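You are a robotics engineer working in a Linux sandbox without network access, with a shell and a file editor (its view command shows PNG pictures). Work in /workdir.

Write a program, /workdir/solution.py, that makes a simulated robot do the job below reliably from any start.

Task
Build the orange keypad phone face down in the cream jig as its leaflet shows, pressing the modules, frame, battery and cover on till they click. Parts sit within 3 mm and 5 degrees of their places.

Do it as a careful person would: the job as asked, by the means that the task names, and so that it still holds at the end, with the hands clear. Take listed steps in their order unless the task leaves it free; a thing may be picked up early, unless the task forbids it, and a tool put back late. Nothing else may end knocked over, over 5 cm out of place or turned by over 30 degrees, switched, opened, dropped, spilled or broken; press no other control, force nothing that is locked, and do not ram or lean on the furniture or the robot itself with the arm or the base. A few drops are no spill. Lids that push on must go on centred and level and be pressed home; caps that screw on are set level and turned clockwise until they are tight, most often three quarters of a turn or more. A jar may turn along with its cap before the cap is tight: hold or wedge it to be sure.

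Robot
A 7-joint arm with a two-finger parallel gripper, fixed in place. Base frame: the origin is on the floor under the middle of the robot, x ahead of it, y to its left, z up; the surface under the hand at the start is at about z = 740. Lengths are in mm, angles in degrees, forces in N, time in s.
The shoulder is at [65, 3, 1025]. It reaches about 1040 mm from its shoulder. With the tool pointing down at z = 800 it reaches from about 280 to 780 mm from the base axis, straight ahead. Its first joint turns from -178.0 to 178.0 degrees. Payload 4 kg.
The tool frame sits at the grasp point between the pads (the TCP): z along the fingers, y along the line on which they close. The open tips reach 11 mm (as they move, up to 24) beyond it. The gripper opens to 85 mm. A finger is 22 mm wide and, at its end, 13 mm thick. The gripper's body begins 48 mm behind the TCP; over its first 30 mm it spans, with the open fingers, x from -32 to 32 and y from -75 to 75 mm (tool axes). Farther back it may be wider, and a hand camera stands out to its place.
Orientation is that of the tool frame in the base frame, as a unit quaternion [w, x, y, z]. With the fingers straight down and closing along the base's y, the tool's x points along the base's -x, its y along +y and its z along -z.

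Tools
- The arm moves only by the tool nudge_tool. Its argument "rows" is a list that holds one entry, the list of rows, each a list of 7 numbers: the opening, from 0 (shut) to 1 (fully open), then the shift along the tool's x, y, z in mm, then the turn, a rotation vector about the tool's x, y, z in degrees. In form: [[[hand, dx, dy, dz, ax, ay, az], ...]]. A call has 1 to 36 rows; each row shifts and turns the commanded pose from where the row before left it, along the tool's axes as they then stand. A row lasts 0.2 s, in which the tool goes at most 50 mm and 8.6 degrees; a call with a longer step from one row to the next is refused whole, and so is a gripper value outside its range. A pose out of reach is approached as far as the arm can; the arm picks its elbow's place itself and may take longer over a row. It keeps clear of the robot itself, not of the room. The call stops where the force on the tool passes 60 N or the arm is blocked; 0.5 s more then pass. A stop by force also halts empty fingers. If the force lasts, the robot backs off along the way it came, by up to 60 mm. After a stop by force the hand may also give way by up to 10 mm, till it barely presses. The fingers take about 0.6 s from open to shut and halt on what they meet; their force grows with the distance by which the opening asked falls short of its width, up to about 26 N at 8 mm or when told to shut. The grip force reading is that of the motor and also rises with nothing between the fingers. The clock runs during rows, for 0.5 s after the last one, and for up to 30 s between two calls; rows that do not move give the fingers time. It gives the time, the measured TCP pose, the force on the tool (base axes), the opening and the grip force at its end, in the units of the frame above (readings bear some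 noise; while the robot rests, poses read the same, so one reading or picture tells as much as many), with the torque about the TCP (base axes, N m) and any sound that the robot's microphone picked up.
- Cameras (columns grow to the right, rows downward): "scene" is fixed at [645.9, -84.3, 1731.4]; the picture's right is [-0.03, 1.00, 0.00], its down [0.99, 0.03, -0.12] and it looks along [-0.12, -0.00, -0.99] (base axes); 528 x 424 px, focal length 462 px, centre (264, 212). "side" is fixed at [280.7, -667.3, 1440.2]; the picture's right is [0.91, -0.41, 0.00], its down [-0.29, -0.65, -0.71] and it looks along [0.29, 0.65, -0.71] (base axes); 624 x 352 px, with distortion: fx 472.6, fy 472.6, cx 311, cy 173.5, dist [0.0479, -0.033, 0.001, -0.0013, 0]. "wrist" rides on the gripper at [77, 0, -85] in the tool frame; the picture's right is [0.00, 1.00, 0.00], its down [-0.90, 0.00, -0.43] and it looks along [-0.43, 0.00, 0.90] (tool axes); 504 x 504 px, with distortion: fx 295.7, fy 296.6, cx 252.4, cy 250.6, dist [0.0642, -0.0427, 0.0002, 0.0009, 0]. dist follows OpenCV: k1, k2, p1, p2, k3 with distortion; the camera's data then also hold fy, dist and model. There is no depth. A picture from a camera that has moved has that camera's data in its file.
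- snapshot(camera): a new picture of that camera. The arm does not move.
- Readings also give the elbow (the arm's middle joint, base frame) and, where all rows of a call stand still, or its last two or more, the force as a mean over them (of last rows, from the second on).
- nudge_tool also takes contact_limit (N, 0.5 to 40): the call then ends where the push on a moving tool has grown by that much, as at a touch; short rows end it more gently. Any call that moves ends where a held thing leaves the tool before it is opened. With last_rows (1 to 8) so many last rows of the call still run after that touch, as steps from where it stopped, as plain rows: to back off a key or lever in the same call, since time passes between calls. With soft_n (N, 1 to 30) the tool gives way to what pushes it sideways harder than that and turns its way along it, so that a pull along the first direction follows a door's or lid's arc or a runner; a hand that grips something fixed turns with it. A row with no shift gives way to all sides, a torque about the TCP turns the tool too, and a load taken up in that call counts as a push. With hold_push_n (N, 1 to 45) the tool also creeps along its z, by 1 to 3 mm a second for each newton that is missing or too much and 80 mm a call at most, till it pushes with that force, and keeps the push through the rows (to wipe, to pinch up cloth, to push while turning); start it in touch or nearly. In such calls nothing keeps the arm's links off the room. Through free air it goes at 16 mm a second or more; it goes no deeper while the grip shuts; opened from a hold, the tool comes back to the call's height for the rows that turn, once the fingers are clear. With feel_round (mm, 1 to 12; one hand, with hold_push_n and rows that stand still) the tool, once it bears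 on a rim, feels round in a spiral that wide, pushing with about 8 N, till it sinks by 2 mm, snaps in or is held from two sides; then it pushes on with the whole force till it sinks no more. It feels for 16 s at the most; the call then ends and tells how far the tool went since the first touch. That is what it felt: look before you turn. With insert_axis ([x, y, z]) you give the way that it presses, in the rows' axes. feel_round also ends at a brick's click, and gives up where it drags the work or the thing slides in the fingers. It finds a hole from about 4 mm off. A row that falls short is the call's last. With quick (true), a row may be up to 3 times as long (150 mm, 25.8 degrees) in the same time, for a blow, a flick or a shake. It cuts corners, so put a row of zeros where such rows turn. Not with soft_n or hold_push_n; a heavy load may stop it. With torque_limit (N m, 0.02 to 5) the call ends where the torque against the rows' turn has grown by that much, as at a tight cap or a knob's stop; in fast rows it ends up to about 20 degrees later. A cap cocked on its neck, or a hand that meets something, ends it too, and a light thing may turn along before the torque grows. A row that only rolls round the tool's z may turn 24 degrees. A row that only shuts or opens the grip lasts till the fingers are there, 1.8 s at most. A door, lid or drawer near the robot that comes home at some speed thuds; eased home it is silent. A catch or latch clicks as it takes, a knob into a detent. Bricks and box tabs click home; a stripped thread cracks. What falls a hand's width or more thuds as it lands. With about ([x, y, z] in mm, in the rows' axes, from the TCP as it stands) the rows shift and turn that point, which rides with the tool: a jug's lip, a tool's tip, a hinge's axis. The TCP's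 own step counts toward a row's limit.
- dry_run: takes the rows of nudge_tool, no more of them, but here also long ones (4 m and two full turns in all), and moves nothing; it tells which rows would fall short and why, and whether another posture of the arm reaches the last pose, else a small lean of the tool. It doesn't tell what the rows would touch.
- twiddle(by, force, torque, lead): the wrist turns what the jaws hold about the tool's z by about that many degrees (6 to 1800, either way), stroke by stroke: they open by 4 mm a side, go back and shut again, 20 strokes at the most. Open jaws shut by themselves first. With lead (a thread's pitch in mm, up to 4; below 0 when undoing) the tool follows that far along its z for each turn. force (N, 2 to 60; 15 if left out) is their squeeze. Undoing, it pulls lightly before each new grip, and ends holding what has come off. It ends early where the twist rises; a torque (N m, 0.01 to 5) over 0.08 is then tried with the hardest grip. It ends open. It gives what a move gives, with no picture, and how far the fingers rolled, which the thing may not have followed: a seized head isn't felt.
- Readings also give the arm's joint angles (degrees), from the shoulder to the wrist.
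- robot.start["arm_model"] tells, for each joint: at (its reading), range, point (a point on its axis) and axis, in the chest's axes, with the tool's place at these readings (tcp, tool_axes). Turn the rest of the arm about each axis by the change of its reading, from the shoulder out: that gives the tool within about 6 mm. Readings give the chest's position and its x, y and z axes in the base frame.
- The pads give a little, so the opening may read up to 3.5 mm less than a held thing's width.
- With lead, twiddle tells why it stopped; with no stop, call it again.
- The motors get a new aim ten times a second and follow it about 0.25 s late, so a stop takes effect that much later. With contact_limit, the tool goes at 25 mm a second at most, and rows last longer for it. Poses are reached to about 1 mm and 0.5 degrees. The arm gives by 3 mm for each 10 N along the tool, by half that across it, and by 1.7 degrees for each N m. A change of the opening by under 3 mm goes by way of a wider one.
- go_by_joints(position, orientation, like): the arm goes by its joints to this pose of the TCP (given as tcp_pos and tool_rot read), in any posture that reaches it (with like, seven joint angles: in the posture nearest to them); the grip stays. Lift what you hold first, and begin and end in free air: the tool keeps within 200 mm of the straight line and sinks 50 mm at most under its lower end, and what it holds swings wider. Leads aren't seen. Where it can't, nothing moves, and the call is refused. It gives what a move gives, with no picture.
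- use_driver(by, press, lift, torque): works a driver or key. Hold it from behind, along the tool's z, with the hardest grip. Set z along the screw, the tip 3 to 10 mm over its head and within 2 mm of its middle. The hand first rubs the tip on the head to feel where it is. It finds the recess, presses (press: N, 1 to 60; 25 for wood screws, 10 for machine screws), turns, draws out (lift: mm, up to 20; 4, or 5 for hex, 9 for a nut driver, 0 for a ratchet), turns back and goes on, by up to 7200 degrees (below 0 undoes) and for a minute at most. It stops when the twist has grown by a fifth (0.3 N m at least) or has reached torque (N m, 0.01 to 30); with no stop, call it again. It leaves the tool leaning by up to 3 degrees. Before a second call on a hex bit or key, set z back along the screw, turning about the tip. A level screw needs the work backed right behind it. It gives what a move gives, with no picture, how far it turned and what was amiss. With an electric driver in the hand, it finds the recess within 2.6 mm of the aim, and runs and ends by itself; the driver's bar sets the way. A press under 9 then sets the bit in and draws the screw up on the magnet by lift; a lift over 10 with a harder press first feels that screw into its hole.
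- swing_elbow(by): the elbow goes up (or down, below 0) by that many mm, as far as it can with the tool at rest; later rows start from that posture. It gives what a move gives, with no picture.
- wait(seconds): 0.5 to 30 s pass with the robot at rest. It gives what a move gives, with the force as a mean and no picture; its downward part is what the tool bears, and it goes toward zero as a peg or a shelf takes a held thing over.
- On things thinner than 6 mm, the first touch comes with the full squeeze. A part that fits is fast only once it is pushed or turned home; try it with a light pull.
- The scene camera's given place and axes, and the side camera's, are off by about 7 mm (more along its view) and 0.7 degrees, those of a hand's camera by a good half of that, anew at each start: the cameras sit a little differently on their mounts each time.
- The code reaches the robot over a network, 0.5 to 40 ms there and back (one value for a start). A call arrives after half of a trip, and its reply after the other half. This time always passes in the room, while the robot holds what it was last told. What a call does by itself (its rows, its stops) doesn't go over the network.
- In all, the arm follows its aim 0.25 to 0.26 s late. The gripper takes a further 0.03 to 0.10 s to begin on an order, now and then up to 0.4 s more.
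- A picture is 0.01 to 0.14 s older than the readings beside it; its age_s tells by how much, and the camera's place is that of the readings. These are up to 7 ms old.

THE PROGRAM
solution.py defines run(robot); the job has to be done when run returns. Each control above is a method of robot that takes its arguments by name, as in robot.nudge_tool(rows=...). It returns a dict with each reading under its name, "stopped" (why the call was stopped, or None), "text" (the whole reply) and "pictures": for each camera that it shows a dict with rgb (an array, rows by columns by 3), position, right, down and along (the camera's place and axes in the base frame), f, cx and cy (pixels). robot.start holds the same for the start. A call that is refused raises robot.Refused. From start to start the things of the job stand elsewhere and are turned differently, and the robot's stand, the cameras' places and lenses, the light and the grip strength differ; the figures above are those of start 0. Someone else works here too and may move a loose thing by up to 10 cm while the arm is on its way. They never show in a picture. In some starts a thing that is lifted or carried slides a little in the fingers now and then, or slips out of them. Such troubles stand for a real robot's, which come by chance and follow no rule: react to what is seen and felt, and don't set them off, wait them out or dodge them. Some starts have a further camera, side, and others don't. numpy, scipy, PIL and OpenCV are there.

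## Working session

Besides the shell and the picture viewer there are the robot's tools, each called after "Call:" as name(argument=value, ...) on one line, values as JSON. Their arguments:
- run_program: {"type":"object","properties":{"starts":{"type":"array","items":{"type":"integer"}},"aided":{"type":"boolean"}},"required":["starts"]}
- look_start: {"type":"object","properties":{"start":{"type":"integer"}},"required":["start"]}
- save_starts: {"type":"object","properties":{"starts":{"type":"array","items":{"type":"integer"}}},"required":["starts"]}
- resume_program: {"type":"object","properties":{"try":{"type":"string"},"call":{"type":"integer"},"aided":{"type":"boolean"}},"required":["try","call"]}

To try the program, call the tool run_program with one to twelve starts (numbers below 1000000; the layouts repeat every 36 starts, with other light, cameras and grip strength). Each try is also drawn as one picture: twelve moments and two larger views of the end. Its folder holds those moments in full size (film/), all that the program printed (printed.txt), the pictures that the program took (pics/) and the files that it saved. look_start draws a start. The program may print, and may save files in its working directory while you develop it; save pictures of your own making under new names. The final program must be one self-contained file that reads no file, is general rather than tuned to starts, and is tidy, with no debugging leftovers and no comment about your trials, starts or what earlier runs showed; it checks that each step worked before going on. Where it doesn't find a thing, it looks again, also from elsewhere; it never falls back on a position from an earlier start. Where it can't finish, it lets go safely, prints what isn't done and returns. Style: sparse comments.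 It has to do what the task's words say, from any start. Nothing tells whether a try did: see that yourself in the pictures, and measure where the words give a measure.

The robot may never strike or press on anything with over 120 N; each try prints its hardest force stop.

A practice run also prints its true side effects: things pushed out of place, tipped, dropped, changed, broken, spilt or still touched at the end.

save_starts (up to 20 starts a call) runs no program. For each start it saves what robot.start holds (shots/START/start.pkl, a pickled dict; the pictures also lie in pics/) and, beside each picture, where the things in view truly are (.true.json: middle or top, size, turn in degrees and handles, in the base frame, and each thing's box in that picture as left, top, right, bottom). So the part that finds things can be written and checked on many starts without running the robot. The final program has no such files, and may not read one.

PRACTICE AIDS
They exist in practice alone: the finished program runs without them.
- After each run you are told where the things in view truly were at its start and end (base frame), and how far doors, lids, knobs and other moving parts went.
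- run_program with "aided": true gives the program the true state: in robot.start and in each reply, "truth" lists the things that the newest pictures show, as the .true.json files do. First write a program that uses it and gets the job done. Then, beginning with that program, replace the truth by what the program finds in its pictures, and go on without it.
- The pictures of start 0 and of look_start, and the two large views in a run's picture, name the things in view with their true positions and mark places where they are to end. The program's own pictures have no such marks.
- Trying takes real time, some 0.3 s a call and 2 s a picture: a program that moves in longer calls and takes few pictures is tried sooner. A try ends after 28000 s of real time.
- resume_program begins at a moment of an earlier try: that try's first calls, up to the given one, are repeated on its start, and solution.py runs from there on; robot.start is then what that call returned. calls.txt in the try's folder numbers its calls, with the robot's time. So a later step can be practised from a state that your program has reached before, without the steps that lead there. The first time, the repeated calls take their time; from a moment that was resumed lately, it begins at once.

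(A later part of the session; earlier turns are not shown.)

```bash
cd /workdir; wc -l src/*.py; cat mk.py; cat src/a_head.py; cat src/b_shapes.py
```

```text
   62 src/a_head.py
  146 src/b_shapes.py
  149 src/c_view.py
  202 src/c_w_search.py
  174 src/d_arm.py
  126 src/e_parts.py
  282 src/f_job.py
  453 src/g_build.py
   19 src/z_dev.py
 1613 total
import glob,sys
final='final' in sys.argv
s=''.join(open(f).read() for f in sorted(glob.glob('/workdir/src/[a-y]_*.py')))
if final: s=''.join(l for l in s.splitlines(True) if not l.rstrip().endswith('#D'))
else: s+=open('/workdir/src/z_dev.py').read()
for f in sys.argv[1:]:
    if f!='final': s+='\n\n'+open(f).read()
open('/workdir/solution.py','w').write(s);compile(s,'s','exec');print(len(s.splitlines()),'lines')
"""Assembles the keypad phone in its jig, guided by the wrist camera and by touch.

Lengths are in mm and angles in degrees. A pose is a 4 x 4 matrix. A part's own frame has its
origin under its middle, y towards the phone's top end and z up.
"""
import functools
import itertools
import math
import operator

import cv2
import numpy as np
from scipy import fft
from scipy.optimize import linprog
from scipy.spatial.transform import Rotation

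first = operator.itemgetter(0)


# ---------------------------------------------------------------- geometry

def pose(x=0.0, y=0.0, z=0.0, rx=0.0, ry=0.0, rz=0.0):
    T = np.eye(4)
    T[:3, :3] = Rotation.from_rotvec([rx, ry, rz], degrees=True).as_matrix()
    T[:3, 3] = x, y, z
    return T


def inv(T):
    return np.linalg.inv(T)


def apply(T, points):
    return np.asarray(points) @ T[:3, :3].T + T[:3, 3]


def turn_of(T):
    return Rotation.from_matrix(T[:3, :3]).as_rotvec(degrees=True)


def yaw_of(T):
    return math.degrees(math.atan2(T[1, 0] - T[0, 1], T[0, 0] + T[1, 1]))


def tilt_of(T):
    return math.degrees(math.acos(np.clip(T[2, 2], -1, 1)))


def wrap(angle, period=360):
    return (angle + period / 2) % period - period / 2


def shifted(T, dx=0.0, dy=0.0, dz=0.0):
    return pose(dx, dy, dz) @ T


def raised(T, z):
    return shifted(T, dz=max(0.0, z - T[2, 3]))


def gap(A, B):
    return float(np.linalg.norm(A[:2, 3] - B[:2, 3]))


# ---------------------------------------------------------------- what the things look like

COLOURS = {
    "orange": (222, 120, 52), "gold": (195, 155, 65), "blue": (68, 98, 145), "green": (76, 112, 92),
    "white": (205, 198, 185), "cream": (215, 203, 178), "silver": (180, 176, 170), "grey": (135, 131, 125),
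    "smoke": (80, 76, 73), "dark": (58, 55, 52), "metal": None, "gloss": None, "hole": None,
}


class Face:
    """A level rounded rectangle, with a wall that runs down from its edge."""

    def __init__(self, colour, x, y, z, w, h=None, r=0.0, wall=0.0, sharp=True):
        self.colour, self.x, self.y, self.z, self.wall, self.sharp = colour, x, y, z, wall, sharp
        self.w, self.h, self.r = (w, w, w / 2) if h is None else (w, h, r)

    def distance(self, xy):
        q = np.abs(xy - (self.x, self.y)) - (self.w / 2 - self.r, self.h / 2 - self.r)
        return np.linalg.norm(np.maximum(q, 0), axis=-1) + np.minimum(q.max(-1), 0) - self.r

    def outline(self, step):
        a, b = self.w / 2 - self.r, self.h / 2 - self.r
        trim = 0.0 if self.r else 0.6
        points, normals = [], []
        for k, (along, out) in enumerate([(b, a), (a, b), (b, a), (a, b)]):
            n = np.array([math.cos(k * math.pi / 2), math.sin(k * math.pi / 2)])
            t = np.array([-n[1], n[0]])
            count = round(2 * (along - trim) / step)
            for s in (np.arange(count) + 0.5) / max(count, 1):
                points.append(n * (out + self.r) + t * (along - trim) * (2 * s - 1))
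                normals.append(n)
            count = round(self.r * math.pi / 2 / step) if self.r > 1.4 else 0
            for s in (np.arange(count) + 0.5) / max(count, 1) * math.pi / 2:
                m = n * math.cos(s) + t * math.sin(s)
                points.append(n * out + t * along + m * self.r)
                normals.append(m)
        return np.array(points) + (self.x, self.y), np.array(normals)


class Shape:
    """Faces in painting order, the first one being the outline, and the edge points that they give."""

    def __init__(self, height, period, *faces):
        self.height, self.period, self.faces = height, period, faces
        self.w, self.h, self.top, self.distance = faces[0].w, faces[0].h, faces[0].z, faces[0].distance
        self.corners = np.array([(x * self.w / 2, y * self.h / 2, z) for x in (-1, 1) for y in (-1, 1) for z in (0, height)])
        self.grid = np.array([(x * self.w, y * self.h, 0) for x in np.linspace(-0.5, 0.5, 17) for y in np.linspace(-0.5, 0.5, 17)])
        self.small, self.long = self.h < 30, self.h > 100
        rows = []
        for i, face in enumerate(faces):
            if not face.sharp:
                continue
            step = float(np.clip((face.w + face.h) / 24, 0.8, 2.0))
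            for p, n in zip(*face.outline(step)):
                if any(f.distance(p) < 0.3 for f in faces[i + 1:]):
                    continue
                beside = [f.colour for f in faces[:i] if f.distance(p + 0.7 * n) < 0]
                inner, outer = COLOURS[face.colour], COLOURS[beside[-1]] if beside else None
                change = np.subtract(outer, inner) if inner and outer else np.zeros(3)
                side = -1 if face.colour == "hole" else 1
                rows.append([*p, face.z, *(side * n), 0, *(side * change / (np.linalg.norm(change) + 1e-9)), face.wall, i])
        rows = np.array(rows)
        self.points, self.normals, self.changes = rows[:, :3], rows[:, 3:6], rows[:, 6:9]
        self.walls, self.owner = rows[:, 9], rows[:, 10].astype(int)

        xy = np.dstack(np.meshgrid(np.linspace(-0.5, 0.5, 41) * self.w, np.linspace(-0.5, 0.5, 41) * self.h)).reshape(-1, 2)
        index = self.paint(xy)
        plain = np.min([np.abs(face.distance(xy)) for face in faces], axis=0) > 0.6
        plain &= (index >= 0) & np.array([COLOURS[face.colour] is not None for face in faces])[index]
        self.spots = np.c_[xy, np.array([face.z for face in faces])[index]][plain]
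        self.spot_colours = np.array([face.colour for face in faces])[index[plain]]

    def paint(self, xy):
        """Index of the face that shows at each place, -1 outside."""
        index = np.full(xy.shape[:-1], -1)
        for i, face in enumerate(self.faces):
            index[face.distance(xy) < 0] = i
        return index


SHAPES = {
    "jig": Shape(
        8, 360, Face("cream", 0, 0, 7.2, 96, 176, 5, wall=7),
        *[Face("metal", x, y, 8.3, 7) for x in (-41, 41) for y in (-80.5, 80.5)],
        Face("grey", 0, -77.5, 8, 64, 5, sharp=False)),
    "housing": Shape(
        10, 360, Face("orange", 0, 0, 4.5, 56, 128, 7, wall=0.5),
        Face("hole", 0, -32.2, 1.9, 37.5, 47.3, wall=0.8), Face("gloss", 0, 22.45, 2.1, 33.7, 38.7)),
    "keypad": Shape(
        6, 360, Face("white", 0, 0, 6, 40, 50, 1.5, wall=0.6),
        *[Face("dark", x, y, 6.1, 4.6) for x in (-11.8, 0, 11.8) for y in (3.2, -4.2, -11.6, -19)],
        Face("dark", -13.3, 15, 6.1, 4.6), Face("dark", 13.3, 15, 6.1, 4.6),
        Face("dark", 0, 15.2, 6.1, 13.3), Face("white", 0, 15.2, 6.1, 10.5)),
    "display": Shape(
        4, 360, Face("silver", 0, 0, 4.1, 40, 46, wall=4), Face("metal", 0, 13.3, 4.1, 27.7, 8.5),
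        Face("gold", 0, -14.1, 4.1, 17.4, 17.6), Face("dark", 0, -5.5, 4.1, 16, 4)),
    "earpiece": Shape(
        4, 180, Face("blue", 0, 0, 4, 15.8, 7.8, 1, wall=4),
        Face("gold", -4.5, 0, 4.2, 2.9, 4), Face("gold", 4.5, 0, 4.2, 2.9, 4)),
    "board": Shape(
        3, 360, Face("green", 0, 0, 1.2, 50.6, 117.8, 1.5, wall=1.2),
        Face("metal", 0, -6.9, 2.3, 27.8, 17.8), *[Face("metal", x, -30.4, 2.3, 14.8, 16.8) for x in (-9.5, 9.5)],
        Face("hole", -22.6, -3.8, 1.2, 3.1), Face("hole", 22.6, 54, 1.2, 3.1),
        Face("dark", 0, 26.6, 2.6, 28.4), Face("green", 0, 26.6, 2.4, 24.6),
        Face("dark", -10.5, 50.1, 2.6, 15.4, 15.4, 1.5), Face("green", -10.5, 50.1, 2.4, 12.6, 12.6),
        Face("white", 10.5, 50.1, 2.6, 17.8), Face("green", 10.5, 50.1, 2.4, 14.6),
        Face("dark", 0, -52.8, 2.6, 21.4, 10.4, 1.5), Face("green", 0, -52.8, 2.4, 18.5, 7.5)),
    "speaker": Shape(7, 0, Face("dark", 0, 0, 4.4, 23.4, wall=5.5), Face("metal", 0, 0, 6.6, 9.1)),
    "buzzer": Shape(5, 180, Face("gold", 0, 0, 4.1, 18.2, 6.6, 1, wall=3), Face("dark", 0, 0, 5.1, 7.1, 7.5)),
    "camera": Shape(8, 90, Face("dark", 0, 0, 5.6, 11.7, 11.7, 1, wall=5.5), Face("gloss", 0, 0, 8.1, 4.6)),
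    "lamp": Shape(8, 0, Face("white", 0, 0, 7.8, 13.3), Face("gold", 0, 0, 8.2, 4.7)),
    "frame": Shape(
        14, 360, Face("smoke", 0, 0, 12.2, 56, 128, 7, wall=12),
        Face("hole", 0, -17.9, 12.2, 41, 57.2), Face("hole", 0, 50, 12.2, 37.6, 18),
        *[Face("gold", x, 13, 12.3, 2.6, 3.7) for x in (-14, -10, -6)],
        *[Face("grey", 0, y, 12.2, 18, 1.3) for y in (20.5, 24, 27.5, 31)]),
    "battery": Shape(
        9, 360, Face("white", 0, 0, 9, 39.8, 55.3, 1.5), Face("blue", 0, 8.6, 9.2, 38.6, 12.1),
        *[Face("gold", x, 25.7, 9.2, 2.6, 3.7) for x in (-14, -10, -6)],
        Face("grey", 0, -16.5, 9, 23, 8, sharp=False)),
    "cover": Shape(
        4, 360, Face("orange", 0, 0, 3.8, 56, 128, 7, wall=4),
        Face("hole", -10.5, 50, 3.8, 9, wall=1), Face("hole", 10.5, 50, 3.8, 12.5, wall=1),
        *[Face("dark", 0, y, 3.8, 18, 1.3) for y in (20.5, 24, 27.5, 31)]),
}
UNDERSIDE = Shape(
    12.2, 360, Face("smoke", 0, 0, 12.2, 56, 128, 7, wall=12),
    Face("hole", 0, 17.9, 1, 41, 57.2), Face("hole", 0, -50, 1, 37.6, 18),
    *[Face("smoke", 0, y, 7.2, 42, 4) for y in (-10.1, 45.6)])
# How parts look when they lie upside down, and on their sides.
UPSET = {
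    "frame": [UNDERSIDE],
    "battery": [Shape(9, 180, Face("white", 0, 0, 9, 39.8, 55.3, 1.5))],
    "earpiece": [Shape(4, 180, Face("blue", 0, 0, 4, 15.8, 7.8, 1, wall=4)),
                 Shape(8, 180, Face("blue", 0, 0, 8, 15.8, 4, wall=8))],
    "speaker": [Shape(7, 0, Face("dark", 0, 0, 6.8, 23.6, wall=4.5)),
                Shape(24, 180, Face("dark", 0, 0, 17, 23.4, 5, wall=8))],
    "buzzer": [Shape(5, 180, Face("gold", 0, 0, 5, 18.2, 6.8, 1, wall=4)),
               Shape(7, 180, Face("gold", 0, 0, 7, 18.2, 4.3, wall=7), Face("dark", 0, 0, 7, 7.1, 4.5, sharp=False))],
    "camera": [Shape(8, 90, Face("dark", 0, 0, 8, 11.8, 11.8, 1, wall=5.5)),
               Shape(12, 180, Face("dark", 0, 0, 12, 11.8, 5.6, wall=12))],
    "lamp": [Shape(8, 0, Face("silver", 0, 0, 8, 13.6, wall=7)),
             Shape(14, 180, Face("silver", 0, 0, 10, 13.6, 7.8, wall=5))],
}
```

```bash
cd /workdir; cat src/f_job.py
```

```text
# ---------------------------------------------------------------- finding things

LANDMARKS = ("keypad", "display", "battery")
SURVEY = [(520, 40, 5), (520, 310, 5), (680, 310, 12), (680, 40, 12), (680, -230, 12), (520, -230, 5)]
SURVEY_SHIFTS = [(0, 0), (-50, -70), (-30, 70)]
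CARRY_HEIGHT, SAFE_HEIGHT, KIT_MARGIN, BRINK = 36, 100, 23, 38


class Bench:
    """Knows where the things are, and moves the hand about to look at them."""

    def __init__(self, robot):
        self.robot, self.arm, self.mount = robot, Arm(robot), Mount()
        self.table, self.tray = 740.0, np.eye(4)
        self.where, self.nests, self.trays = {}, {}, {}
        self.showing, self.handled, self.fitted = dict(SHAPES), set(), []
        self.first_views, self.misses, self.dragged = [], [], []
        self.held = self.grip = self.hold = self.phone = None

    def upset(self, name):
        return self.showing[name] is not SHAPES[name]

    def floor_at(self, name, points, margin=1.5):
        """The height of what lies under or over points, apart from the named thing. Things count as larger by margin."""
        solids = [(shape.faces[0], T) for shape, T in self.trays.items()]
        solids += [(PEDESTALS[other], T) for other, T in self.nests.items()]
        solids += [(self.showing[other].faces[0], T) for other, T in self.where.items() if other != name]
        solids += [(wall, self.where["jig"]) for wall in JIG_WALLS if "jig" in self.where and name != "jig"]
        floor = np.full(points.shape[:-1], self.table)
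        for face, T in solids:
            own = apply(inv(T), points)
            distance = face.distance(own[..., :2])
            top = face.z - 2.5 * (distance < -3.5) * (face is SHAPES["housing"].faces[0])
            floor = np.maximum(floor, (distance < margin) * (points[..., 2] + (top - own[..., 2]) / max(T[2, 2], 0.5)))
        return floor

    def buried(self, name, shape, T):
        """Whether a small part would lie inside something else, whose own features must have passed for it."""
        inside = apply(T, (0, 0, min(3, shape.height / 2)))
        return shape.small and self.floor_at(name, inside, -0.5) > inside[2] + 0.5

    def familiar(self, name, shape, T):
        """From 0 to 1: how dark a place was before a dark module could have got there."""
        if shape.faces[0].colour != "dark" or name not in self.handled or gap(T, self.nests[name]) < 10:
            return 0.0
        return max(colour_match(view, shape, T) for view in self.first_views)

    def outside(self, points):
        """How far each point lies outside the ground that the kit takes up."""
        kit = [p for shape, T in self.trays.items() for p in apply(T, shape.corners)]
        kit = kit or apply(self.tray, [(x, y, 0) for x in (-105, 105) for y in (-105, 105)])
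        hull = cv2.convexHull(np.float32(kit)[:, :2].copy())
        return np.array([max(0.0, -cv2.pointPolygonTest(hull, (x, y), True)) for x, y, _ in points])

    def clear_height(self, tool):
        """The TCP's height at which the fingers and their load clear what stands on the table."""
        reach = tip_reach(85 * self.arm.hand)
        points = np.array([(x, y * (43 * self.arm.hand + 13), reach) for x in (-11, 11) for y in (-1, 1)])
        if self.held:
            points = np.vstack([points, apply(self.hold, self.showing[self.held].corners)])
        points = apply(tool, points)
        height = CARRY_HEIGHT if self.outside(points).max() < KIT_MARGIN else SAFE_HEIGHT
        level = max([self.table + height] + [apply(T, self.showing[name].corners)[:, 2].max() + 8
                                             for name, T in self.where.items() if name != self.held])
        return tool[2, 3] + level - points[:, 2].min()

    def travel(self, target):
        ends = self.arm.aim, target
        level = max(self.clear_height(between(*ends, share)) for share in np.linspace(0, 1, 9))
        self.arm.move(*[raised(tool, level) for tool in ends], target, pace=25 if self.held else 35)
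        if 2.5 < self.arm.miss(target) < 20:
            self.arm.aim = self.arm.pose.copy()
            self.arm.move(target)

    def snapshot(self):
        self.arm.read(self.robot.wait(seconds=0.5))
        reply = self.robot.snapshot(camera="wrist")
        self.arm.listen(reply)
        note_picture(self, reply)  #D
        return View(reply["pictures"]["wrist"], self.arm.pose[:3, 3], self.arm.opening, self.mount)

    def view_from(self, tool):
        self.arm.hand = 1.0
        self.travel(raised(tool, self.clear_height(tool)))
        return self.snapshot()

    def look(self, shape, T, aside=0.0, height=None, ahead=0.22):
        point = apply(T, (0, 0, shape.top))
        point[2] = max(point[2], self.table + 14)
        height = height or max(125, 1.15 * shape.h + 5)
        return self.view_from(vantage(point, height, azimuth(point) / 2, ahead * height, aside))

    def survey(self, dx, dy):
        return [self.view_from(pose(x + dx, y + dy, self.table + 330, ry=-pitch) @ DOWNWARD @ pose(*-CAMERA[:3, 3]))
                for x, y, pitch in SURVEY]

    def stance(self, name, loose):
        """The height at which to seek a thing's foot, and the freedom to give its pose in a single view."""
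        if name == "jig":
            return self.table, LEVEL
        if loose:
            return self.table + NEST_HEIGHT / 2, LEVEL if SHAPES[name].small else FREE
        return self.table + NEST_HEIGHT, LEVEL

    def candidates(self, name, views, loose=False, near=None, least=0.05):
        """Where the views may show a thing, the likeliest first. Matches on other things, or far off, count for less."""
        found, shapes = [], [SHAPES[name], *(UPSET[name] if loose and SHAPES[name].small else ())]
        for view, shape in itertools.product(views, shapes):
            for merit, T in sightings(view, shape, *self.stance(name, loose), yaw_of(self.tray), count=6 if loose and shape.small else 2):
                if merit < 0.13 or not -12 < T[2, 3] - self.table < 35 or tilt_of(T) > 40:
                    continue
                if any(SHAPES[other].distance(apply(inv(place), T[:3, 3])[:2]) < (0 if shape.small else 4)
                       for other, place in {**self.nests, **self.where}.items() if other not in (name, "jig")):
                    merit *= 0.6
                merit *= 1 - 0.7 * self.familiar(name, shape, T)
                if near is not None:
                    merit /= 1 + (gap(T, near) / 200) ** 4
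                if self.trays:
                    merit /= 1 + (self.outside([T[:3, 3]])[0] / 110) ** 4
                found.append((merit, T))
        found.sort(key=first, reverse=True)
        distinct = [item for i, item in enumerate(found) if all(gap(item[1], T) > 15 for _, T in found[:i])]
        note("  cand", name, [(round(m, 2), S(T)) for m, T in distinct[:2]])  #D
        return [T for merit, T in distinct[:4] if merit > least]

    def guesses(self, name):
        """Places to look for a thing: where it last was, then what ever wider searches turn up."""
        shape, last = SHAPES[name], self.where.get(name)
        if last is not None:
            yield last
            views = [self.look(shape, last, aside, 230, ahead) for aside, ahead in ((-60, 0.25), (60, 0.25), (0, 0.6))]
            yield from self.candidates(name, views, True, last)
        for shift in reversed(SURVEY_SHIFTS):
            yield from self.candidates(name, self.survey(*shift), True)

    def measure(self, name, guess):
        """From two close views: the shape that a thing shows, and its pose. None if it isn't there."""
        upright, views, found, results = SHAPES[name], [], [], []
        shapes, slack = [upright, *UPSET.get(name, ())], self.stance(name, True)[1]
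        for aside in (0, -55 if guess[1, 3] > 0 else 55):
            views.append(self.look(upright, guess, aside))
            found += [(merit / (1 + (gap(T, guess) / (upright.h + 10)) ** 2), shape, views[-1], T) for shape in shapes
                      for merit, T in sightings(views[-1], shape, guess[2, 3], slack, yaw_of(self.tray), guess[:3, 3])
                      if merit > 0.13]
            if not found:
                return None
            guess = max(found, key=first)[-1]
        floors = [self.table + height for height in ((0,) if name == "jig" else FLOORS)]
        for shape in shapes:
            sighted = [(view, T) for _, seen, view, T in found
                       if gap(T, guess) < upright.h / 2 + 6 and (seen is shape or not upright.small)]
            if not sighted:
                continue
            T, agree = stereo_fit(views, shape, sighted, LEVEL if name == "jig" else FREE, floors)
            colour = max(colour_match(view, shape, T) for view in views)
            marks = marks_shown(views, shape, T) if shape is upright and not shape.long else 0
            note("  measured", name, shapes.index(shape), S(T), round(agree, 2), round(colour, 2), round(marks, 2), self.buried(name, shape, T))  #D
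            sure = agree > {SHAPES["frame"]: 0.66, UNDERSIDE: 0.6}.get(shape, 0.5) and colour > 0.3
            if sure and T[2, 3] < self.table + 40 and tilt_of(T) < 45 and not self.buried(name, shape, T):
                results.append((agree * colour * (1 + marks), shape, T))
        return max(results, key=first)[1:] if results else None

    def doubt(self, name, shape, T):
        """Upset modules look plain, and shadows pass for them: those that the fingers missed, or a third view denies, are in doubt."""
        if shape is SHAPES[name] or not shape.small:
            return 0.0
        doubt = sum(gap(T, place) < 12 for place in self.misses) / 2
        if shape.faces[0].colour == "dark" and doubt < 1:
            view = self.look(shape, T, 55 if T[1, 3] > 0 else -55, ahead=-0.1)
            seen, agree = fit([view], shape, T, LEVEL, (3, 2, 1.5))
            note("  third", round(gap(seen, T), 1), round(agree, 2), round(colour_match(view, shape, seen), 2))  #D
            doubt += gap(seen, T) > 2.5 or agree * colour_match(view, shape, seen) < 0.28
        return doubt

    def locate(self, name):
        found = []
        for guess in self.guesses(name):
            result = all(gap(guess, T) > 8 for *_, T in found) and self.measure(name, guess)
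            if result:
                found.append((self.doubt(name, *result), *result))
                if found[-1][0] < 1:
                    break
        if not found:
            raise Unfinished(f"the {name} is nowhere to be seen")
        _, self.showing[name], T = min(found, key=first)
        self.where[name] = T
        if name in self.nests and gap(T, self.nests[name]) < 5 and self.on_nest(T) and name not in self.handled:
            self.nests[name] = T
        note("  located", name, self.upset(name), S(T))  #D
        return T

    def follow_trays(self, name):
        """The trays slide easily: finds those near a part anew, and with them what they carry."""
        for shape, old in list(self.trays.items()):
            def beyond(T):
                return shape.distance(apply(inv(old), T[:3, 3])[:2])

            if beyond(self.where[name]) > SHAPES[name].h / 2 + 20:
                continue
            view = self.look(shape, old, height=300, ahead=0.35)
            seeds = [old] + [T for _, T in sightings(view, shape, self.table, LEVEL, yaw_of(old), old[:3, 3], 1)]
            new, agree = max((fit([view], shape, T) for T in seeds), key=lambda item: item[1] - 0.003 * gap(item[0], old))
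            note("  tray moved", S(inv(old) @ new), round(agree, 2))  #D
            if agree > 0.5:
                riders = [other for other, T in self.where.items() if other != name and self.on_nest(T) and beyond(T) < 0]
                self.where.update({other: new @ inv(old) @ self.where[other] for other in riders})
                self.nests.update({other: new @ inv(old) @ T for other, T in self.nests.items() if beyond(T) < 0})
                self.trays[shape] = new

    def on_nest(self, T):
        return abs(T[2, 3] - self.table - NEST_HEIGHT) < 0.5 and tilt_of(T) < 1

    def correct_height(self, dz):
        """The camera, and so all that it has seen, is higher by dz than was thought."""
        self.mount.place = pose(z=-dz) @ self.mount.place
        for poses in (self.where, self.nests, self.trays):
            poses.update({name: shifted(T, dz=dz) for name, T in poses.items()})

    def calibrate(self):
        """Works out where the camera sits by viewing the same parts with the hand turned different ways."""
        point, heading = self.tray[:3, 3], yaw_of(self.tray) + 90
        views = [self.view_from(vantage(point, height, heading + turn, ahead))
                 for height, turn, ahead in ((160, -80, 35), (160, 80, 35), (140, 0, 10), (230, 0, 140))]
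        poses, edges = self.where, []
        for name, guess in poses.items():
            for view in views:
                for merit, T in sightings(view, SHAPES[name], guess[2, 3], FREE, centre=guess[:3, 3], count=1):
                    if merit > 0.3:
                        edges.append((name, Edges(view, SHAPES[name], T, 2)))
        if len({e.view for _, e in edges}) < len(views):
            return None
        for softness in (50, 15, 4, 2):
            poses = adjust(self.mount, poses, edges, softness)
        for reach in (3, 2, 1.5):
            edges = [(name, Edges(e.view, SHAPES[name], poses[name], reach)) for name, e in edges]
            poses = adjust(self.mount, poses, edges, 0.6 * reach)
        agree = np.concatenate([(np.abs(e.misfit(poses[name])) < 0.8) & (e.weight > 0) for name, e in edges]).mean()
        self.where.update(poses)
        self.correct_height(self.table + NEST_HEIGHT - np.median([poses[name][2, 3] for name in dict(edges)]))
        note("calibrated", (inv(CAMERA) @ self.mount.place)[:3, 3], turn_of(inv(CAMERA) @ self.mount.place), round(agree, 2), len(edges), [S(self.where[n]) for n in poses])  #D
        return views if agree > 0.6 else None

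    def take_stock(self):
        for shift in SURVEY_SHIFTS:
            self.mount.place, self.where, views = CAMERA, {}, self.survey(*shift)
            self.where = {name: T for name in LANDMARKS for T in self.candidates(name, views)[:1]}
            if len(self.where) > 1:
                mean = np.mean(list(self.where.values()), axis=0)
                self.tray = pose(*mean[:3, 3], rz=yaw_of(mean))
                closer = self.calibrate()
                if closer:
                    break
        else:
            raise Unfinished("the tray of modules is nowhere to be seen")
        self.first_views = views = views + closer[-1:]
        for name in sorted(set(PARTS) - {"frame", *self.where}, key=lambda name: (-SHAPES[name].h, name)):
            found = self.candidates(name, views, near=self.tray @ pose(y=80) if SHAPES[name].small else None, least=0.21)
            self.where[name] = found[0] if found else self.locate(name)
        self.nests = {name: pose(*T[:2, 3], self.table + NEST_HEIGHT, rz=yaw_of(T)) for name, T in self.where.items()}
        for shape, places in TRAYS.items():
            seeds = [shifted(self.nests[name], dz=-NEST_HEIGHT) @ inv(place) for name, place in places.items() if name in self.nests]
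            fits = [fit(views, shape, seed) for seed in seeds]
            T = self.trays[shape] = max(fits, key=lambda item: item[1] - 0.01 * min(gap(item[0], seed) for seed in seeds))[0]
            note("tray", [(S(T), round(a, 2)) for T, a in fits], [S(T) for T in seeds])  #D
            self.nests.update({name: shifted(T @ place, dz=NEST_HEIGHT) for name, place in places.items() if name not in self.nests})
        for name, near in (("jig", (self.nests["speaker"] + self.nests["board"]) / 2), ("frame", None)):
            found = self.candidates(name, views, True, near, least=0.3)
            self.where[name] = found[0] if found else self.locate(name)
        note("stock", {n: S(T) for n, T in self.where.items()})  #D

    def hidden_by(self, names):
        def covered(points, view):
            hidden = np.zeros(len(points), bool)
            for name in names:
                own, eye = apply(inv(self.where[name]), points), apply(inv(self.where[name]), view.camera[:3, 3])
                for z in (0, SHAPES[name].top):
                    share = np.clip((z - own[:, 2:]) / (eye[2] - own[:, 2:]), 0, 1)
                    hidden |= SHAPES[name].distance((own + share * (eye - own))[:, :2]) < 0.8
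            return hidden
        return covered
```

```bash
cd /workdir; cat src/g_build.py; cat src/z_dev.py
```

```text
# ---------------------------------------------------------------- building the phone

class Builder(Bench):
    def trespass(self, tool, width):
        """A cost for a hand that is low over the ground beyond the trays, or very low anywhere."""
        hand = apply(tool, [(x, y * (49 + 0.35 * width), -44) for x in (-32, 32) for y in (-1, 1)] + [(95, 0, -70)])
        low = np.clip((self.table + SAFE_HEIGHT - 10 - hand[:, 2]) / 15, 0, 1)
        return max(0.0, ((self.outside(hand) - KIT_MARGIN) * low).max()) / 4 + 5 * max(0.0, self.table + 30 - hand[:, 2].min())

    def rest_for(self, name):
        """Where to put a part down for a change of grip. An upset part goes where there is room to turn it over."""
        if self.upset(name) and SHAPES[name].small:
            return self.nests["housing"] @ pose(rz=90)
        spare = "board" if self.upset(name) else PARTS[name].spare
        return pose(*self.nests[spare if spare in self.fitted else name][:3, 3], rz=yaw_of(self.nests[name]))

    def choose_grip(self, name, T, rest, failed=()):
        """The best grip, with its cost, to take a part from T to its seat or to rest. The fingers stay above what is beside it."""
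        shape, best = self.showing[name], (np.inf, None)
        for cost, grip, top in grips_for(name, shape, T):
            if cost > best[0]:
                break
            fingers = on_fingers(FINGER, T @ grip.tool, grip.width)
            own, depths = apply(inv(T), fingers), self.floor_at(name, fingers) - fingers[..., 2]
            depths = np.where(shape.distance(own[..., :2]) < 1, np.minimum(depths, -own[..., 2]), depths)
            lift = max(0.0, depths.max() + 0.3)
            grip.tool = inv(T) @ shifted(T @ grip.tool, dz=lift)
            if grip.final and not (self.phone is not None and lift < 0.2 and (self.on_nest(T) or not shape.small)):
                grip.final, cost = False, cost + 4
            grip.depth = grip.bite(shape, top)
            cost += lift / 2 + 2 * max(0.0, 3.2 - grip.depth) ** 2 + 20 * (grip.depth < 0.3) + 3 * sum(map(grip.likeness, failed))
            if cost < best[0]:
                goal = self.phone @ PARTS[name].seat if grip.final else rest
                cost += strain(T @ grip.tool) + strain(goal @ grip.tool) + self.trespass(T @ grip.tool, grip.width)
                best = min(best, (cost, grip), key=first)
        return best

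    def resting(self, name, T):
        """How a part would lie at the place and turn of T: with its middle as low as the ground allows."""
        grid, flat = self.showing[name].grid, pose(*T[:3, 3], rz=yaw_of(T))
        ground = self.floor_at(name, apply(flat, grid), -2.5) - T[2, 3]
        rise, *slopes = linprog((1, 0, 0), -np.c_[np.ones(len(grid)), grid[:, :2]], -ground, bounds=(None, None)).x
        across, along = np.degrees(np.arctan(slopes))
        return flat @ pose(z=rise, rx=along, ry=-across)

    def drags(self, name):
        """The ways to drag a part, as (cost, tool, shift). Most of the cost is that of the grip afterwards."""
        T = self.where[name]
        body = apply(T, self.showing[name].grid)
        for turn in (0, 80, 90, 100, 180, 260, 270, 280):
            way = pose(rz=yaw_of(T) + turn)[:3, 0]
            spot = apply(T, PARTS[name].spot or (0, 0, 2)) + 8 * way
            heading = azimuth(spot) + wrap(yaw_of(T) - azimuth(spot), 90)
            tool = pose(*spot, rz=heading) @ pose(z=tip_reach(0)) @ DOWNWARD
            ahead = (body - T[:3, 3]) @ way
            front, short = body[ahead > 0.8 * ahead.max()], np.inf
            toll = 6 + 4 * sum(way @ other > 0.9 for other in self.dragged) + self.trespass(tool, 0)
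            for distance in range(6, 110, 6):
                shift = distance * way
                front[:, 2] = np.minimum(front[:, 2], self.floor_at(name, body + shift - 6 * way).max())
                blocked = (self.floor_at(name, front + shift, -2.5) - front[:, 2]).max() > 1.5
                before, after = self.outside([T[:3, 3], T[:3, 3] + shift + BRINK * way])
                if blocked or after > before or overreach(tool) or overreach(shifted(tool, *shift)):
                    break
                cost = self.choose_grip(name, self.resting(name, shifted(T, *shift)), self.rest_for(name))[0]
                yield toll + distance / 25 + (cost + max(cost, short)) / 2, tool, shift
                short = cost

    def drag(self, name, worth):
        """Drags a part that gives a poor hold to a better place, under the shut fingers. Tells whether that was worth it."""
        arm = self.arm
        cost, tool, shift = min(self.drags(name), key=first, default=(np.inf, None, None))
        note("  drag?", shift, round(cost, 1), round(worth, 1))  #D
        if cost > worth:
            return False
        self.handled.add(name)
        self.dragged.append(shift / np.linalg.norm(shift))
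        arm.hand = 0.0
        self.travel(shifted(tool, dz=14))
        arm.push(3, calls=4)
        start = arm.pose
        arm.nudge(arm.steps(arm.aim, shifted(arm.aim, *1.1 * shift), pace=1), hold_push_n=3)
        self.where[name] = shifted(self.where[name], *(arm.pose - start)[:2, 3])
        note("  dragged", round(gap(arm.pose, start), 1), arm.force, arm.stopped)  #D
        arm.ease()
        arm.withdraw(20)
        return True

    def open_catches(self, name):
        """How many catches do not hold yet, among the parts up to this one."""
        return sum(PARTS[other].snaps for other in (*self.fitted, name)) - self.arm.snaps + self.arm.pops

    def latched(self, name):
        return PARTS[name].snaps and self.open_catches(name) <= 0

    def holding(self):
        return self.arm.opening > max(self.grip.width - (1.9 if self.grip.light else 3.5), 0.4 * self.grip.width)

    def grope(self, target, grip):
        """Feels for the ground beside a part and shuts the fingers. On a thin edge they keep bearing on the ground."""
        arm = self.arm

        def sound(clearance):
            closing = (tip_reach(grip.width) - tip_reach(arm.opening)) * -target[2, 2]
            return arm.sound(max(0.0, arm.aim[2, 3] - target[2, 3]) + closing + 1, closing + clearance)

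        arm.move(shifted(target, dz=5), pace=2.5, contact_limit=3)
        arm.settle(shifted(target, dz=5), (0.7, 0.7, 1.0))
        touched = sound(0.5)
        arm.set_opening(grip.openings[0])
        bearing = touched and sound(0.5 * (grip.depth > 2.5)) and grip.depth <= 2.5
        if bearing:
            arm.push(1.5, calls=1)
        arm.set_opening(*grip.openings[1:], bearing=bearing)

    def pick(self, name, grip):
        arm, shape, T = self.arm, self.showing[name], self.where[name]
        self.misses.append(T)
        arm.hand = hand_for(grip.width + 11)
        approach = T @ grip.tool @ pose(z=-shape.height - 6)
        self.travel(approach)
        if arm.miss(approach) > 3:
            raise Mishap(f"the {name} is out of reach this way")
        seen, agree = fit([self.snapshot()], shape, T, (50, 50, 0, 0, 0, 0 if shape.small else 50), (4, 3, 2, 1.5))
        note("  before", S(inv(T) @ seen), round(agree, 2))  #D
        if agree < 0.4 or gap(seen, T) > 2:
            raise Mishap(f"the {name} is no longer where it was")
        T = self.where[name] = shifted(T, *(seen[:3, 3] - T[:3, 3]) / 2)
        target = T @ grip.tool
        self.handled.add(name)
        if grip.final or self.on_nest(T) and not self.upset(name):
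            arm.move(target @ pose(z=-1), pace=2.5, contact_limit=3)
            arm.settle(target, (1.0, 0.7, 0.4))
            arm.set_opening(*grip.openings)
        else:
            self.grope(target, grip)
        off = inv(target) @ arm.pose
        self.held, self.grip = name, grip
        self.hold = inv(grip.tool @ pose(off[0, 3], 0, off[2, 3], ry=turn_of(off)[1]))
        note("  shut", arm.opening, arm.force, off[:3, 3])  #D
        if not self.holding() or arm.opening > grip.width + 2:
            self.release()
            raise Mishap(f"the grip on the {name} missed")
        self.lift(name)
        self.misses, self.dragged = [], []

    def lift(self, name):
        arm, start = self.arm, self.arm.aim
        arm.move(shifted(start, dz=4), soft_n=30, pace=2)
        arm.move(shifted(start, dz=12), pace=8)
        if not self.holding():
            raise Mishap(f"the {name} slipped out")
        if not self.grip.final:
            arm.nudge([STILL] * 12)
            note("  weigh", arm.force)  #D
            if arm.force[2] < (-0.4 if SHAPES[name].small else -1):
                arm.move(start, pace=2, soft_n=30)
                self.release()
                raise Mishap(f"the fingers caught more than the {name}")

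    def release(self):
        """Opens the fingers a little, where they are, and draws them off."""
        arm, name, width = self.arm, self.held, max(self.arm.opening, self.grip.width)
        if self.holding():
            self.where[name] = arm.pose @ self.hold
        arm.set_opening(*(width + extra for extra in (-2.5, 1, 4.5)[self.grip.light:]))
        self.held = None
        arm.withdraw(self.showing[name].height + 6)

    def set_down(self, goal):
        over = goal @ inv(self.hold) @ pose(z=-4)
        lowest = on_fingers(FINGER, over, self.grip.width)[..., 2].min()
        over = shifted(over, dz=max(0.0, self.table + NEST_HEIGHT + 2.5 - lowest))
        self.travel(shifted(over, dz=6))
        self.arm.move(over, pace=2.5, contact_limit=3)
        self.arm.push(2.5, calls=5)
        note("  down", S(inv(goal) @ self.arm.pose @ self.hold), self.arm.opening)  #D
        self.arm.ease()
        self.release()

    def let_go(self):
        """Frees the hand after a mishap."""
        for _ in range(3):
            try:
                if self.held and self.latched(self.held):
                    self.release()
                if self.held and not self.holding():
                    start, end = self.where[self.held], self.arm.pose @ self.hold
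                    midway = end + (start - end) * min(0.7, 70 / (gap(start, end) + 1))
                    self.where[self.held] = pose(*midway[:2, 3], self.table + NEST_HEIGHT / 2, rz=yaw_of(start))
                    self.held = None
                self.arm.withdraw(12)
                if self.held:
                    self.set_down(self.rest_for(self.held))
                return
            except Mishap as why:
                print(why)
        if self.held:
            self.arm.push(2.5, calls=8)
            self.release()

    def check_hold(self, name):
        """Measures how the part sits between the pads."""
        shape, view = SHAPES[name], self.snapshot()
        expected = view.tool @ self.hold
        T, agree = fit([view], shape, expected, (50, 50, 0, 0, 0, 0 if shape.small else 50))
        slid = gap(T, expected) > (1.5 if shape.small else 2.5)
        note("  hold", S(inv(expected) @ T), round(agree, 2), self.arm.opening)  #D
        if not shape.small:
            tipped, more = fit([view], shape, T, (50, 50, 20, 20, 0, 50))
            off = inv(T) @ tipped
            slid |= more > agree + 0.12 and (tilt_of(off) > 2.5 or abs(off[2, 3]) > 1.3)
            note("  hold free", S(off), round(more, 2))  #D
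        if slid or agree < (0.35 if shape.small else 0.55) or not self.holding():
            raise Mishap(f"the {name} has slid in the fingers")
        if agree > 0.65:
            self.hold = inv(view.tool) @ T

    def insert(self, name):
        arm, part = self.arm, PARTS[name]
        seat = self.phone @ part.seat
        self.travel(shifted(seat @ inv(self.hold), dz=part.hover + 7))
        self.check_hold(name)
        for dx, dy in ((0, -0.3), (0, 0.4), (0, -1), (0.7, -0.3), (-0.7, -0.3), (0, 1.1), (0, -1.7)):
            over = seat @ pose(dx, dy, part.hover) @ inv(self.hold)
            arm.move(over, pace=4)
            arm.settle(over, (0.3, 0.3, 1.0))
            note("  hover", S(inv(seat) @ arm.pose @ self.hold))  #D
            arm.push(3)
            note("  push3", S(inv(seat) @ arm.pose @ self.hold), arm.force)  #D
            arm.push(6)
            note("  push6", S(inv(seat) @ arm.pose @ self.hold), arm.force, self.open_catches(name))  #D
            home = self.latched(name) or min((inv(seat) @ arm.pose @ self.hold)[2, 3], arm.tips - seat[2, 3] - part.rim) < 0.5
            arm.ease()
            if not (self.holding() or self.latched(name)):
                raise Mishap(f"the {name} slipped out")
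            if home:
                self.release()
                return
            arm.move(arm.aim @ pose(z=-3), soft_n=30, pace=2)
        raise Mishap(f"the {name} does not go in")

    def press(self, name, forces):
        """Presses on a part with shut fingers, no harder than it takes to snap. Tells how high it then stands."""
        arm, snaps = self.arm, self.arm.snaps
        spot = self.phone @ PARTS[name].seat @ pose(*PARTS[name].spot, rz=90)
        arm.hand = 0.0
        self.travel(spot @ pose(z=tip_reach(0) + 5) @ DOWNWARD)
        for force in forces:
            arm.push(force)
            height = arm.tips - spot[2, 3]
            note("  press", force, round(height, 2), arm.force, arm.snaps - snaps, name)  #D
            if arm.snaps > snaps:
                break
        arm.ease()
        arm.withdraw(10)
        return height

    def inspect(self, name):
        """Looks whether a part lies on its seat, and brings the phone's pose up to date."""
        view = self.look(SHAPES["housing"], self.phone @ pose(z=PARTS[name].seat[2, 3]))
        seat = self.phone @ PARTS[name].seat
        T, agree = refit(view, SHAPES[name], seat)
        turned = abs(wrap(yaw_of(T) - yaw_of(seat)))
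        note("  inspect", S(inv(seat) @ T), round(agree, 2), round(colour_match(view, SHAPES[name], T), 2))  #D
        if agree < 0.4 or gap(T, seat) > 2 or turned > (6 if SHAPES[name].small else 2.5):
            return False
        self.where[name] = T
        order = self.fitted + [name]
        base = [other for other in order if SHAPES[other].long][-1]
        expected = shifted(self.phone @ PARTS[base].seat, *(T - seat)[:2, 3] * (1 if base == name else 0.5))
        T, agree = refit(view, SHAPES[base], expected, self.hidden_by(order[order.index(base) + 1:]))
        note("  base", base, S(inv(self.phone @ PARTS[base].seat) @ T), round(agree, 2))  #D
        if agree > 0.5:
            self.phone = T @ inv(PARTS[base].seat)
        return True

    def secure(self, name):
        """Makes sure that a part which has been let go on its seat is home, and that no catch has come undone."""
        part, arm = PARTS[name], self.arm
        seen = self.inspect(name)
        if not part.snaps:
            return seen and (not part.spot or self.press(name, (4,)) < 0.6 and self.inspect(name))
        for _ in range(8):
            if self.latched(name) or not seen:
                break
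            snaps = arm.snaps
            if self.press(name, (4, 8, 14, 22, 30)) > -0.45 and arm.snaps == snaps:
                break
            for other in self.exposed(name):
                if arm.snaps == snaps:
                    self.press(other, (4, 8))
            if arm.snaps == snaps:
                print(f"the {name} is pressed right down, but a catch was not heard to take")
                arm.snaps += self.open_catches(name)
            seen = self.inspect(name)
        return self.latched(name)

    def exposed(self, name):
        """The earlier parts with catches that the fingers can still reach."""
        if name in ("frame", "cover"):
            return []
        return ["frame"] if name == "battery" else [other for other in reversed(self.fitted) if PARTS[other].snaps]

    def roll(self, name, handle, goals):
        """Tips a part a quarter turn, from the side and to the goal that suit the arm best."""
        def cost(pair):
            tools = [T @ pair[0].tool for T in (self.where[name], pair[1])]
            return sum(strain(tool) + 10 * max(0.0, tilt_of(tool @ DOWNWARD) - 55) for tool in tools)

        grip, goal = min(itertools.product([Grip(turn, *handle, lean=48) for turn in (-90, 90)], goals), key=cost)
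        note("  roll", grip.label, round(cost((grip, goal)), 1))  #D
        self.pick(name, grip)
        self.set_down(goal)

    def turn_over(self, name, ground, *places):
        """Stands an upturned part on its long side on level ground, and takes it on from there with a new grip."""
        shape, handles = self.showing[name], ROLLING_HANDLES[name]
        on_edge = [ground @ pose(z=shape.w / 2, ry=turn) @ pose(z=-shape.top / 2) for turn in (-90, 90)]
        self.roll(name, handles[0], on_edge)
        self.where[name] = self.where[name] @ pose(z=shape.top, rx=180)
        if shape is UNDERSIDE:
            self.showing[name] = SHAPES[name]
        self.roll(name, handles[1], [place @ pose(rz=turn) for place in (*places, ground) for turn in (180, 0)])

    def tip_over(self, name):
        """Turns an upset module onto its next face. It is held by the pads' corners, with the hand leaning far over."""
        shape, rest, T = self.showing[name], self.rest_for(name), self.where[name]
        turned = wrap(yaw_of(T) - yaw_of(rest), shape.period) if shape.period else 0
        self.where[name] = pose(*T[:3, 3], rz=yaw_of(rest) + turned)
        self.pick(name, Grip(0, 0, 8, 9.9, shape.w, 60))
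        self.set_down(rest @ pose(0, -3, shape.height / 2, rx=-80) @ pose(z=-shape.height / 2))
        self.where[name] = rest

    def on_rest(self, name):
        shape, rest, T = self.showing[name], self.rest_for(name), self.where[name]
        return gap(T, rest) < 14 and (not shape.period or abs(wrap(yaw_of(T) - yaw_of(rest), shape.period)) < 25)

    def tidy_frame(self):
        """A frame that lies about goes on its own nest, right side up, before the work begins."""
        failed, nest = [], self.nests["frame"]
        jig = pose(*self.where["jig"][:2, 3], self.table + JIG_HEIGHT + 3.5, rz=yaw_of(nest))
        for _ in range(10):
            try:
                T = self.locate("frame")
                if gap(T, nest) > 12 or abs(wrap(yaw_of(T) - yaw_of(nest))) > 10:
                    ways = [(*self.choose_grip("frame", T, rest, failed), rest) for rest in (nest, jig)[:1 + (gap(T, jig) > 130)]]
                    _, grip, rest = min(ways, key=lambda way: way[0] + 8 * (way[2] is jig))
                    failed.append(grip)
                    self.pick("frame", grip)
                    self.set_down(rest)
                    failed.pop()
                elif self.upset("frame"):
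                    self.turn_over("frame", self.locate("jig") @ pose(z=JIG_HEIGHT), nest)
                else:
                    return
            except Mishap as why:
                print(why)
                self.let_go()
        raise Unfinished("the frame could not be moved out of the way")

    def find_seat(self):
        """Measures the jig by sight, and its height by touch."""
        arm, jig = self.arm, self.locate("jig")
        view = self.snapshot()

        def darkness(y):
            lines = [[(x, y + dy, JIG_HEIGHT) for x in range(-28, 29)] for dy in (0, 6.5 * np.sign(y))]
            label, margin = view.sample(view.project(apply(jig, lines))).mean(axis=(1, 2))
            return 1 - label / margin

        note("  label", round(darkness(-77.5), 2), round(darkness(77.5), 2))  #D
        if darkness(77.5) > darkness(-77.5):
            self.where["jig"] = jig = jig @ pose(rz=180)
        arm.hand = 0.0
        self.travel(jig @ pose(z=JIG_HEIGHT + tip_reach(0) + 8, rz=90) @ DOWNWARD)
        if not arm.push(3, calls=4):
            raise Unfinished("the jig was not felt where it was seen")
        dz = arm.tips + 0.1 - self.table - JIG_HEIGHT
        note("  touch", round(dz, 2))  #D
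        arm.withdraw(10)
        self.correct_height(dz)
        self.table += dz
        self.phone = self.where["jig"] @ pose(z=JIG_HEIGHT)

    def fit_part(self, name):
        failed = []
        for _ in range(20):
            try:
                if self.latched(name) and self.secure(name):
                    return
                T = self.locate(name)
                if self.upset(name) and self.on_rest(name):
                    if SHAPES[name].small:
                        self.tip_over(name)
                    else:
                        self.turn_over(name, self.rest_for(name))
                    continue
                if not self.upset(name) and gap(T, self.phone @ PARTS[name].seat) < 2 and self.secure(name):
                    return
                if failed or name not in self.handled and gap(T, self.nests[name]) > 5:
                    self.follow_trays(name)
                cost, grip = self.choose_grip(name, T, self.rest_for(name), failed)
                note("  grip", grip.label, grip.final, "cost", round(cost, 1), "bite", round(grip.depth, 1))  #D
                worth = cost + 2 * len(failed)
                if not SHAPES[name].small and worth > 10 and self.drag(name, worth):
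                    failed.clear()
                    continue
                failed.append(grip)
                self.pick(name, grip)
                failed.clear()
                if not grip.final:
                    self.set_down(self.rest_for(name))
                    continue
                self.insert(name)
                if self.secure(name):
                    return
                print(f"the {name} is not home yet")
            except Mishap as why:
                print(why)
                self.let_go()
        raise Unfinished(f"the {name} could not be fitted")

    def build(self):
        self.arm.face_forward()
        self.take_stock()
        self.tidy_frame()
        self.find_seat()
        for name in PARTS:
            note("==", name)  #D
            self.fit_part(name)
            self.fitted.append(name)

    def stand_clear(self):
        if self.held:
            self.let_go()
        self.arm.move(raised(self.arm.aim, self.table + 150))


def run(robot):
    builder = Builder(robot)
    try:
        builder.build()
    except (Mishap, Unfinished, robot.Refused) as why:
        print(f"Stopped: {why}. Not fitted: {', '.join(name for name in PARTS if name not in builder.fitted)}.")
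    else:
        print("The phone is built.")
    try:
        builder.stand_clear()
    except (Mishap, robot.Refused) as why:
        print(f"The hand could not be raised: {why}")


import pickle, builtins
np.set_printoptions(precision=2, suppress=True, linewidth=200)
_D = {"n": 0, "calls": 0, "clock": 0, "truth": None}
_KNOWN = {'clock','tcp_pos','tool_rot','wrist_force','mean force','torque','width','grasp_force','joint angles','elbow',"joints allow a turn about the tool's z of",'chest position','chest axes'}
def S(T): return '(%.2f %.2f %.2f | %.1f %.1f %.2f)' % (*T[:3, 3], *turn_of(pose(rz=-yaw_of(T)) @ T)[:2], yaw_of(T))
def note(*a):
    with open("log.txt", "a") as f: builtins.print("%4d p%03d" % (_D["calls"], _D["n"]), *a, file=f)
def print(*a):
    note("PRINT", *a); builtins.print(*a)
def note_reply(arm, reply):
    _D["calls"] += reply.get("clock", 0) > 0
    extra = [l for l in reply.get("text", "").split("\n") if l.split(":")[0] not in _KNOWN]
    if extra and _D["calls"]: note("    !", extra, reply.get("stopped"), arm.pose[:3, 3], arm.opening)
def note_picture(bench, reply):
    picture = reply['pictures']['wrist']
    _D["n"] += 1; _D["calls"] += 1
    pickle.dump({"pictures": {"wrist": picture}, "arm": {"tcp_pos": bench.arm.pose[:3, 3], "width": bench.arm.opening}, "place": bench.mount.place, "truth": reply.get("truth")}, open("%03d.pkl" % _D["n"], "wb"))
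```

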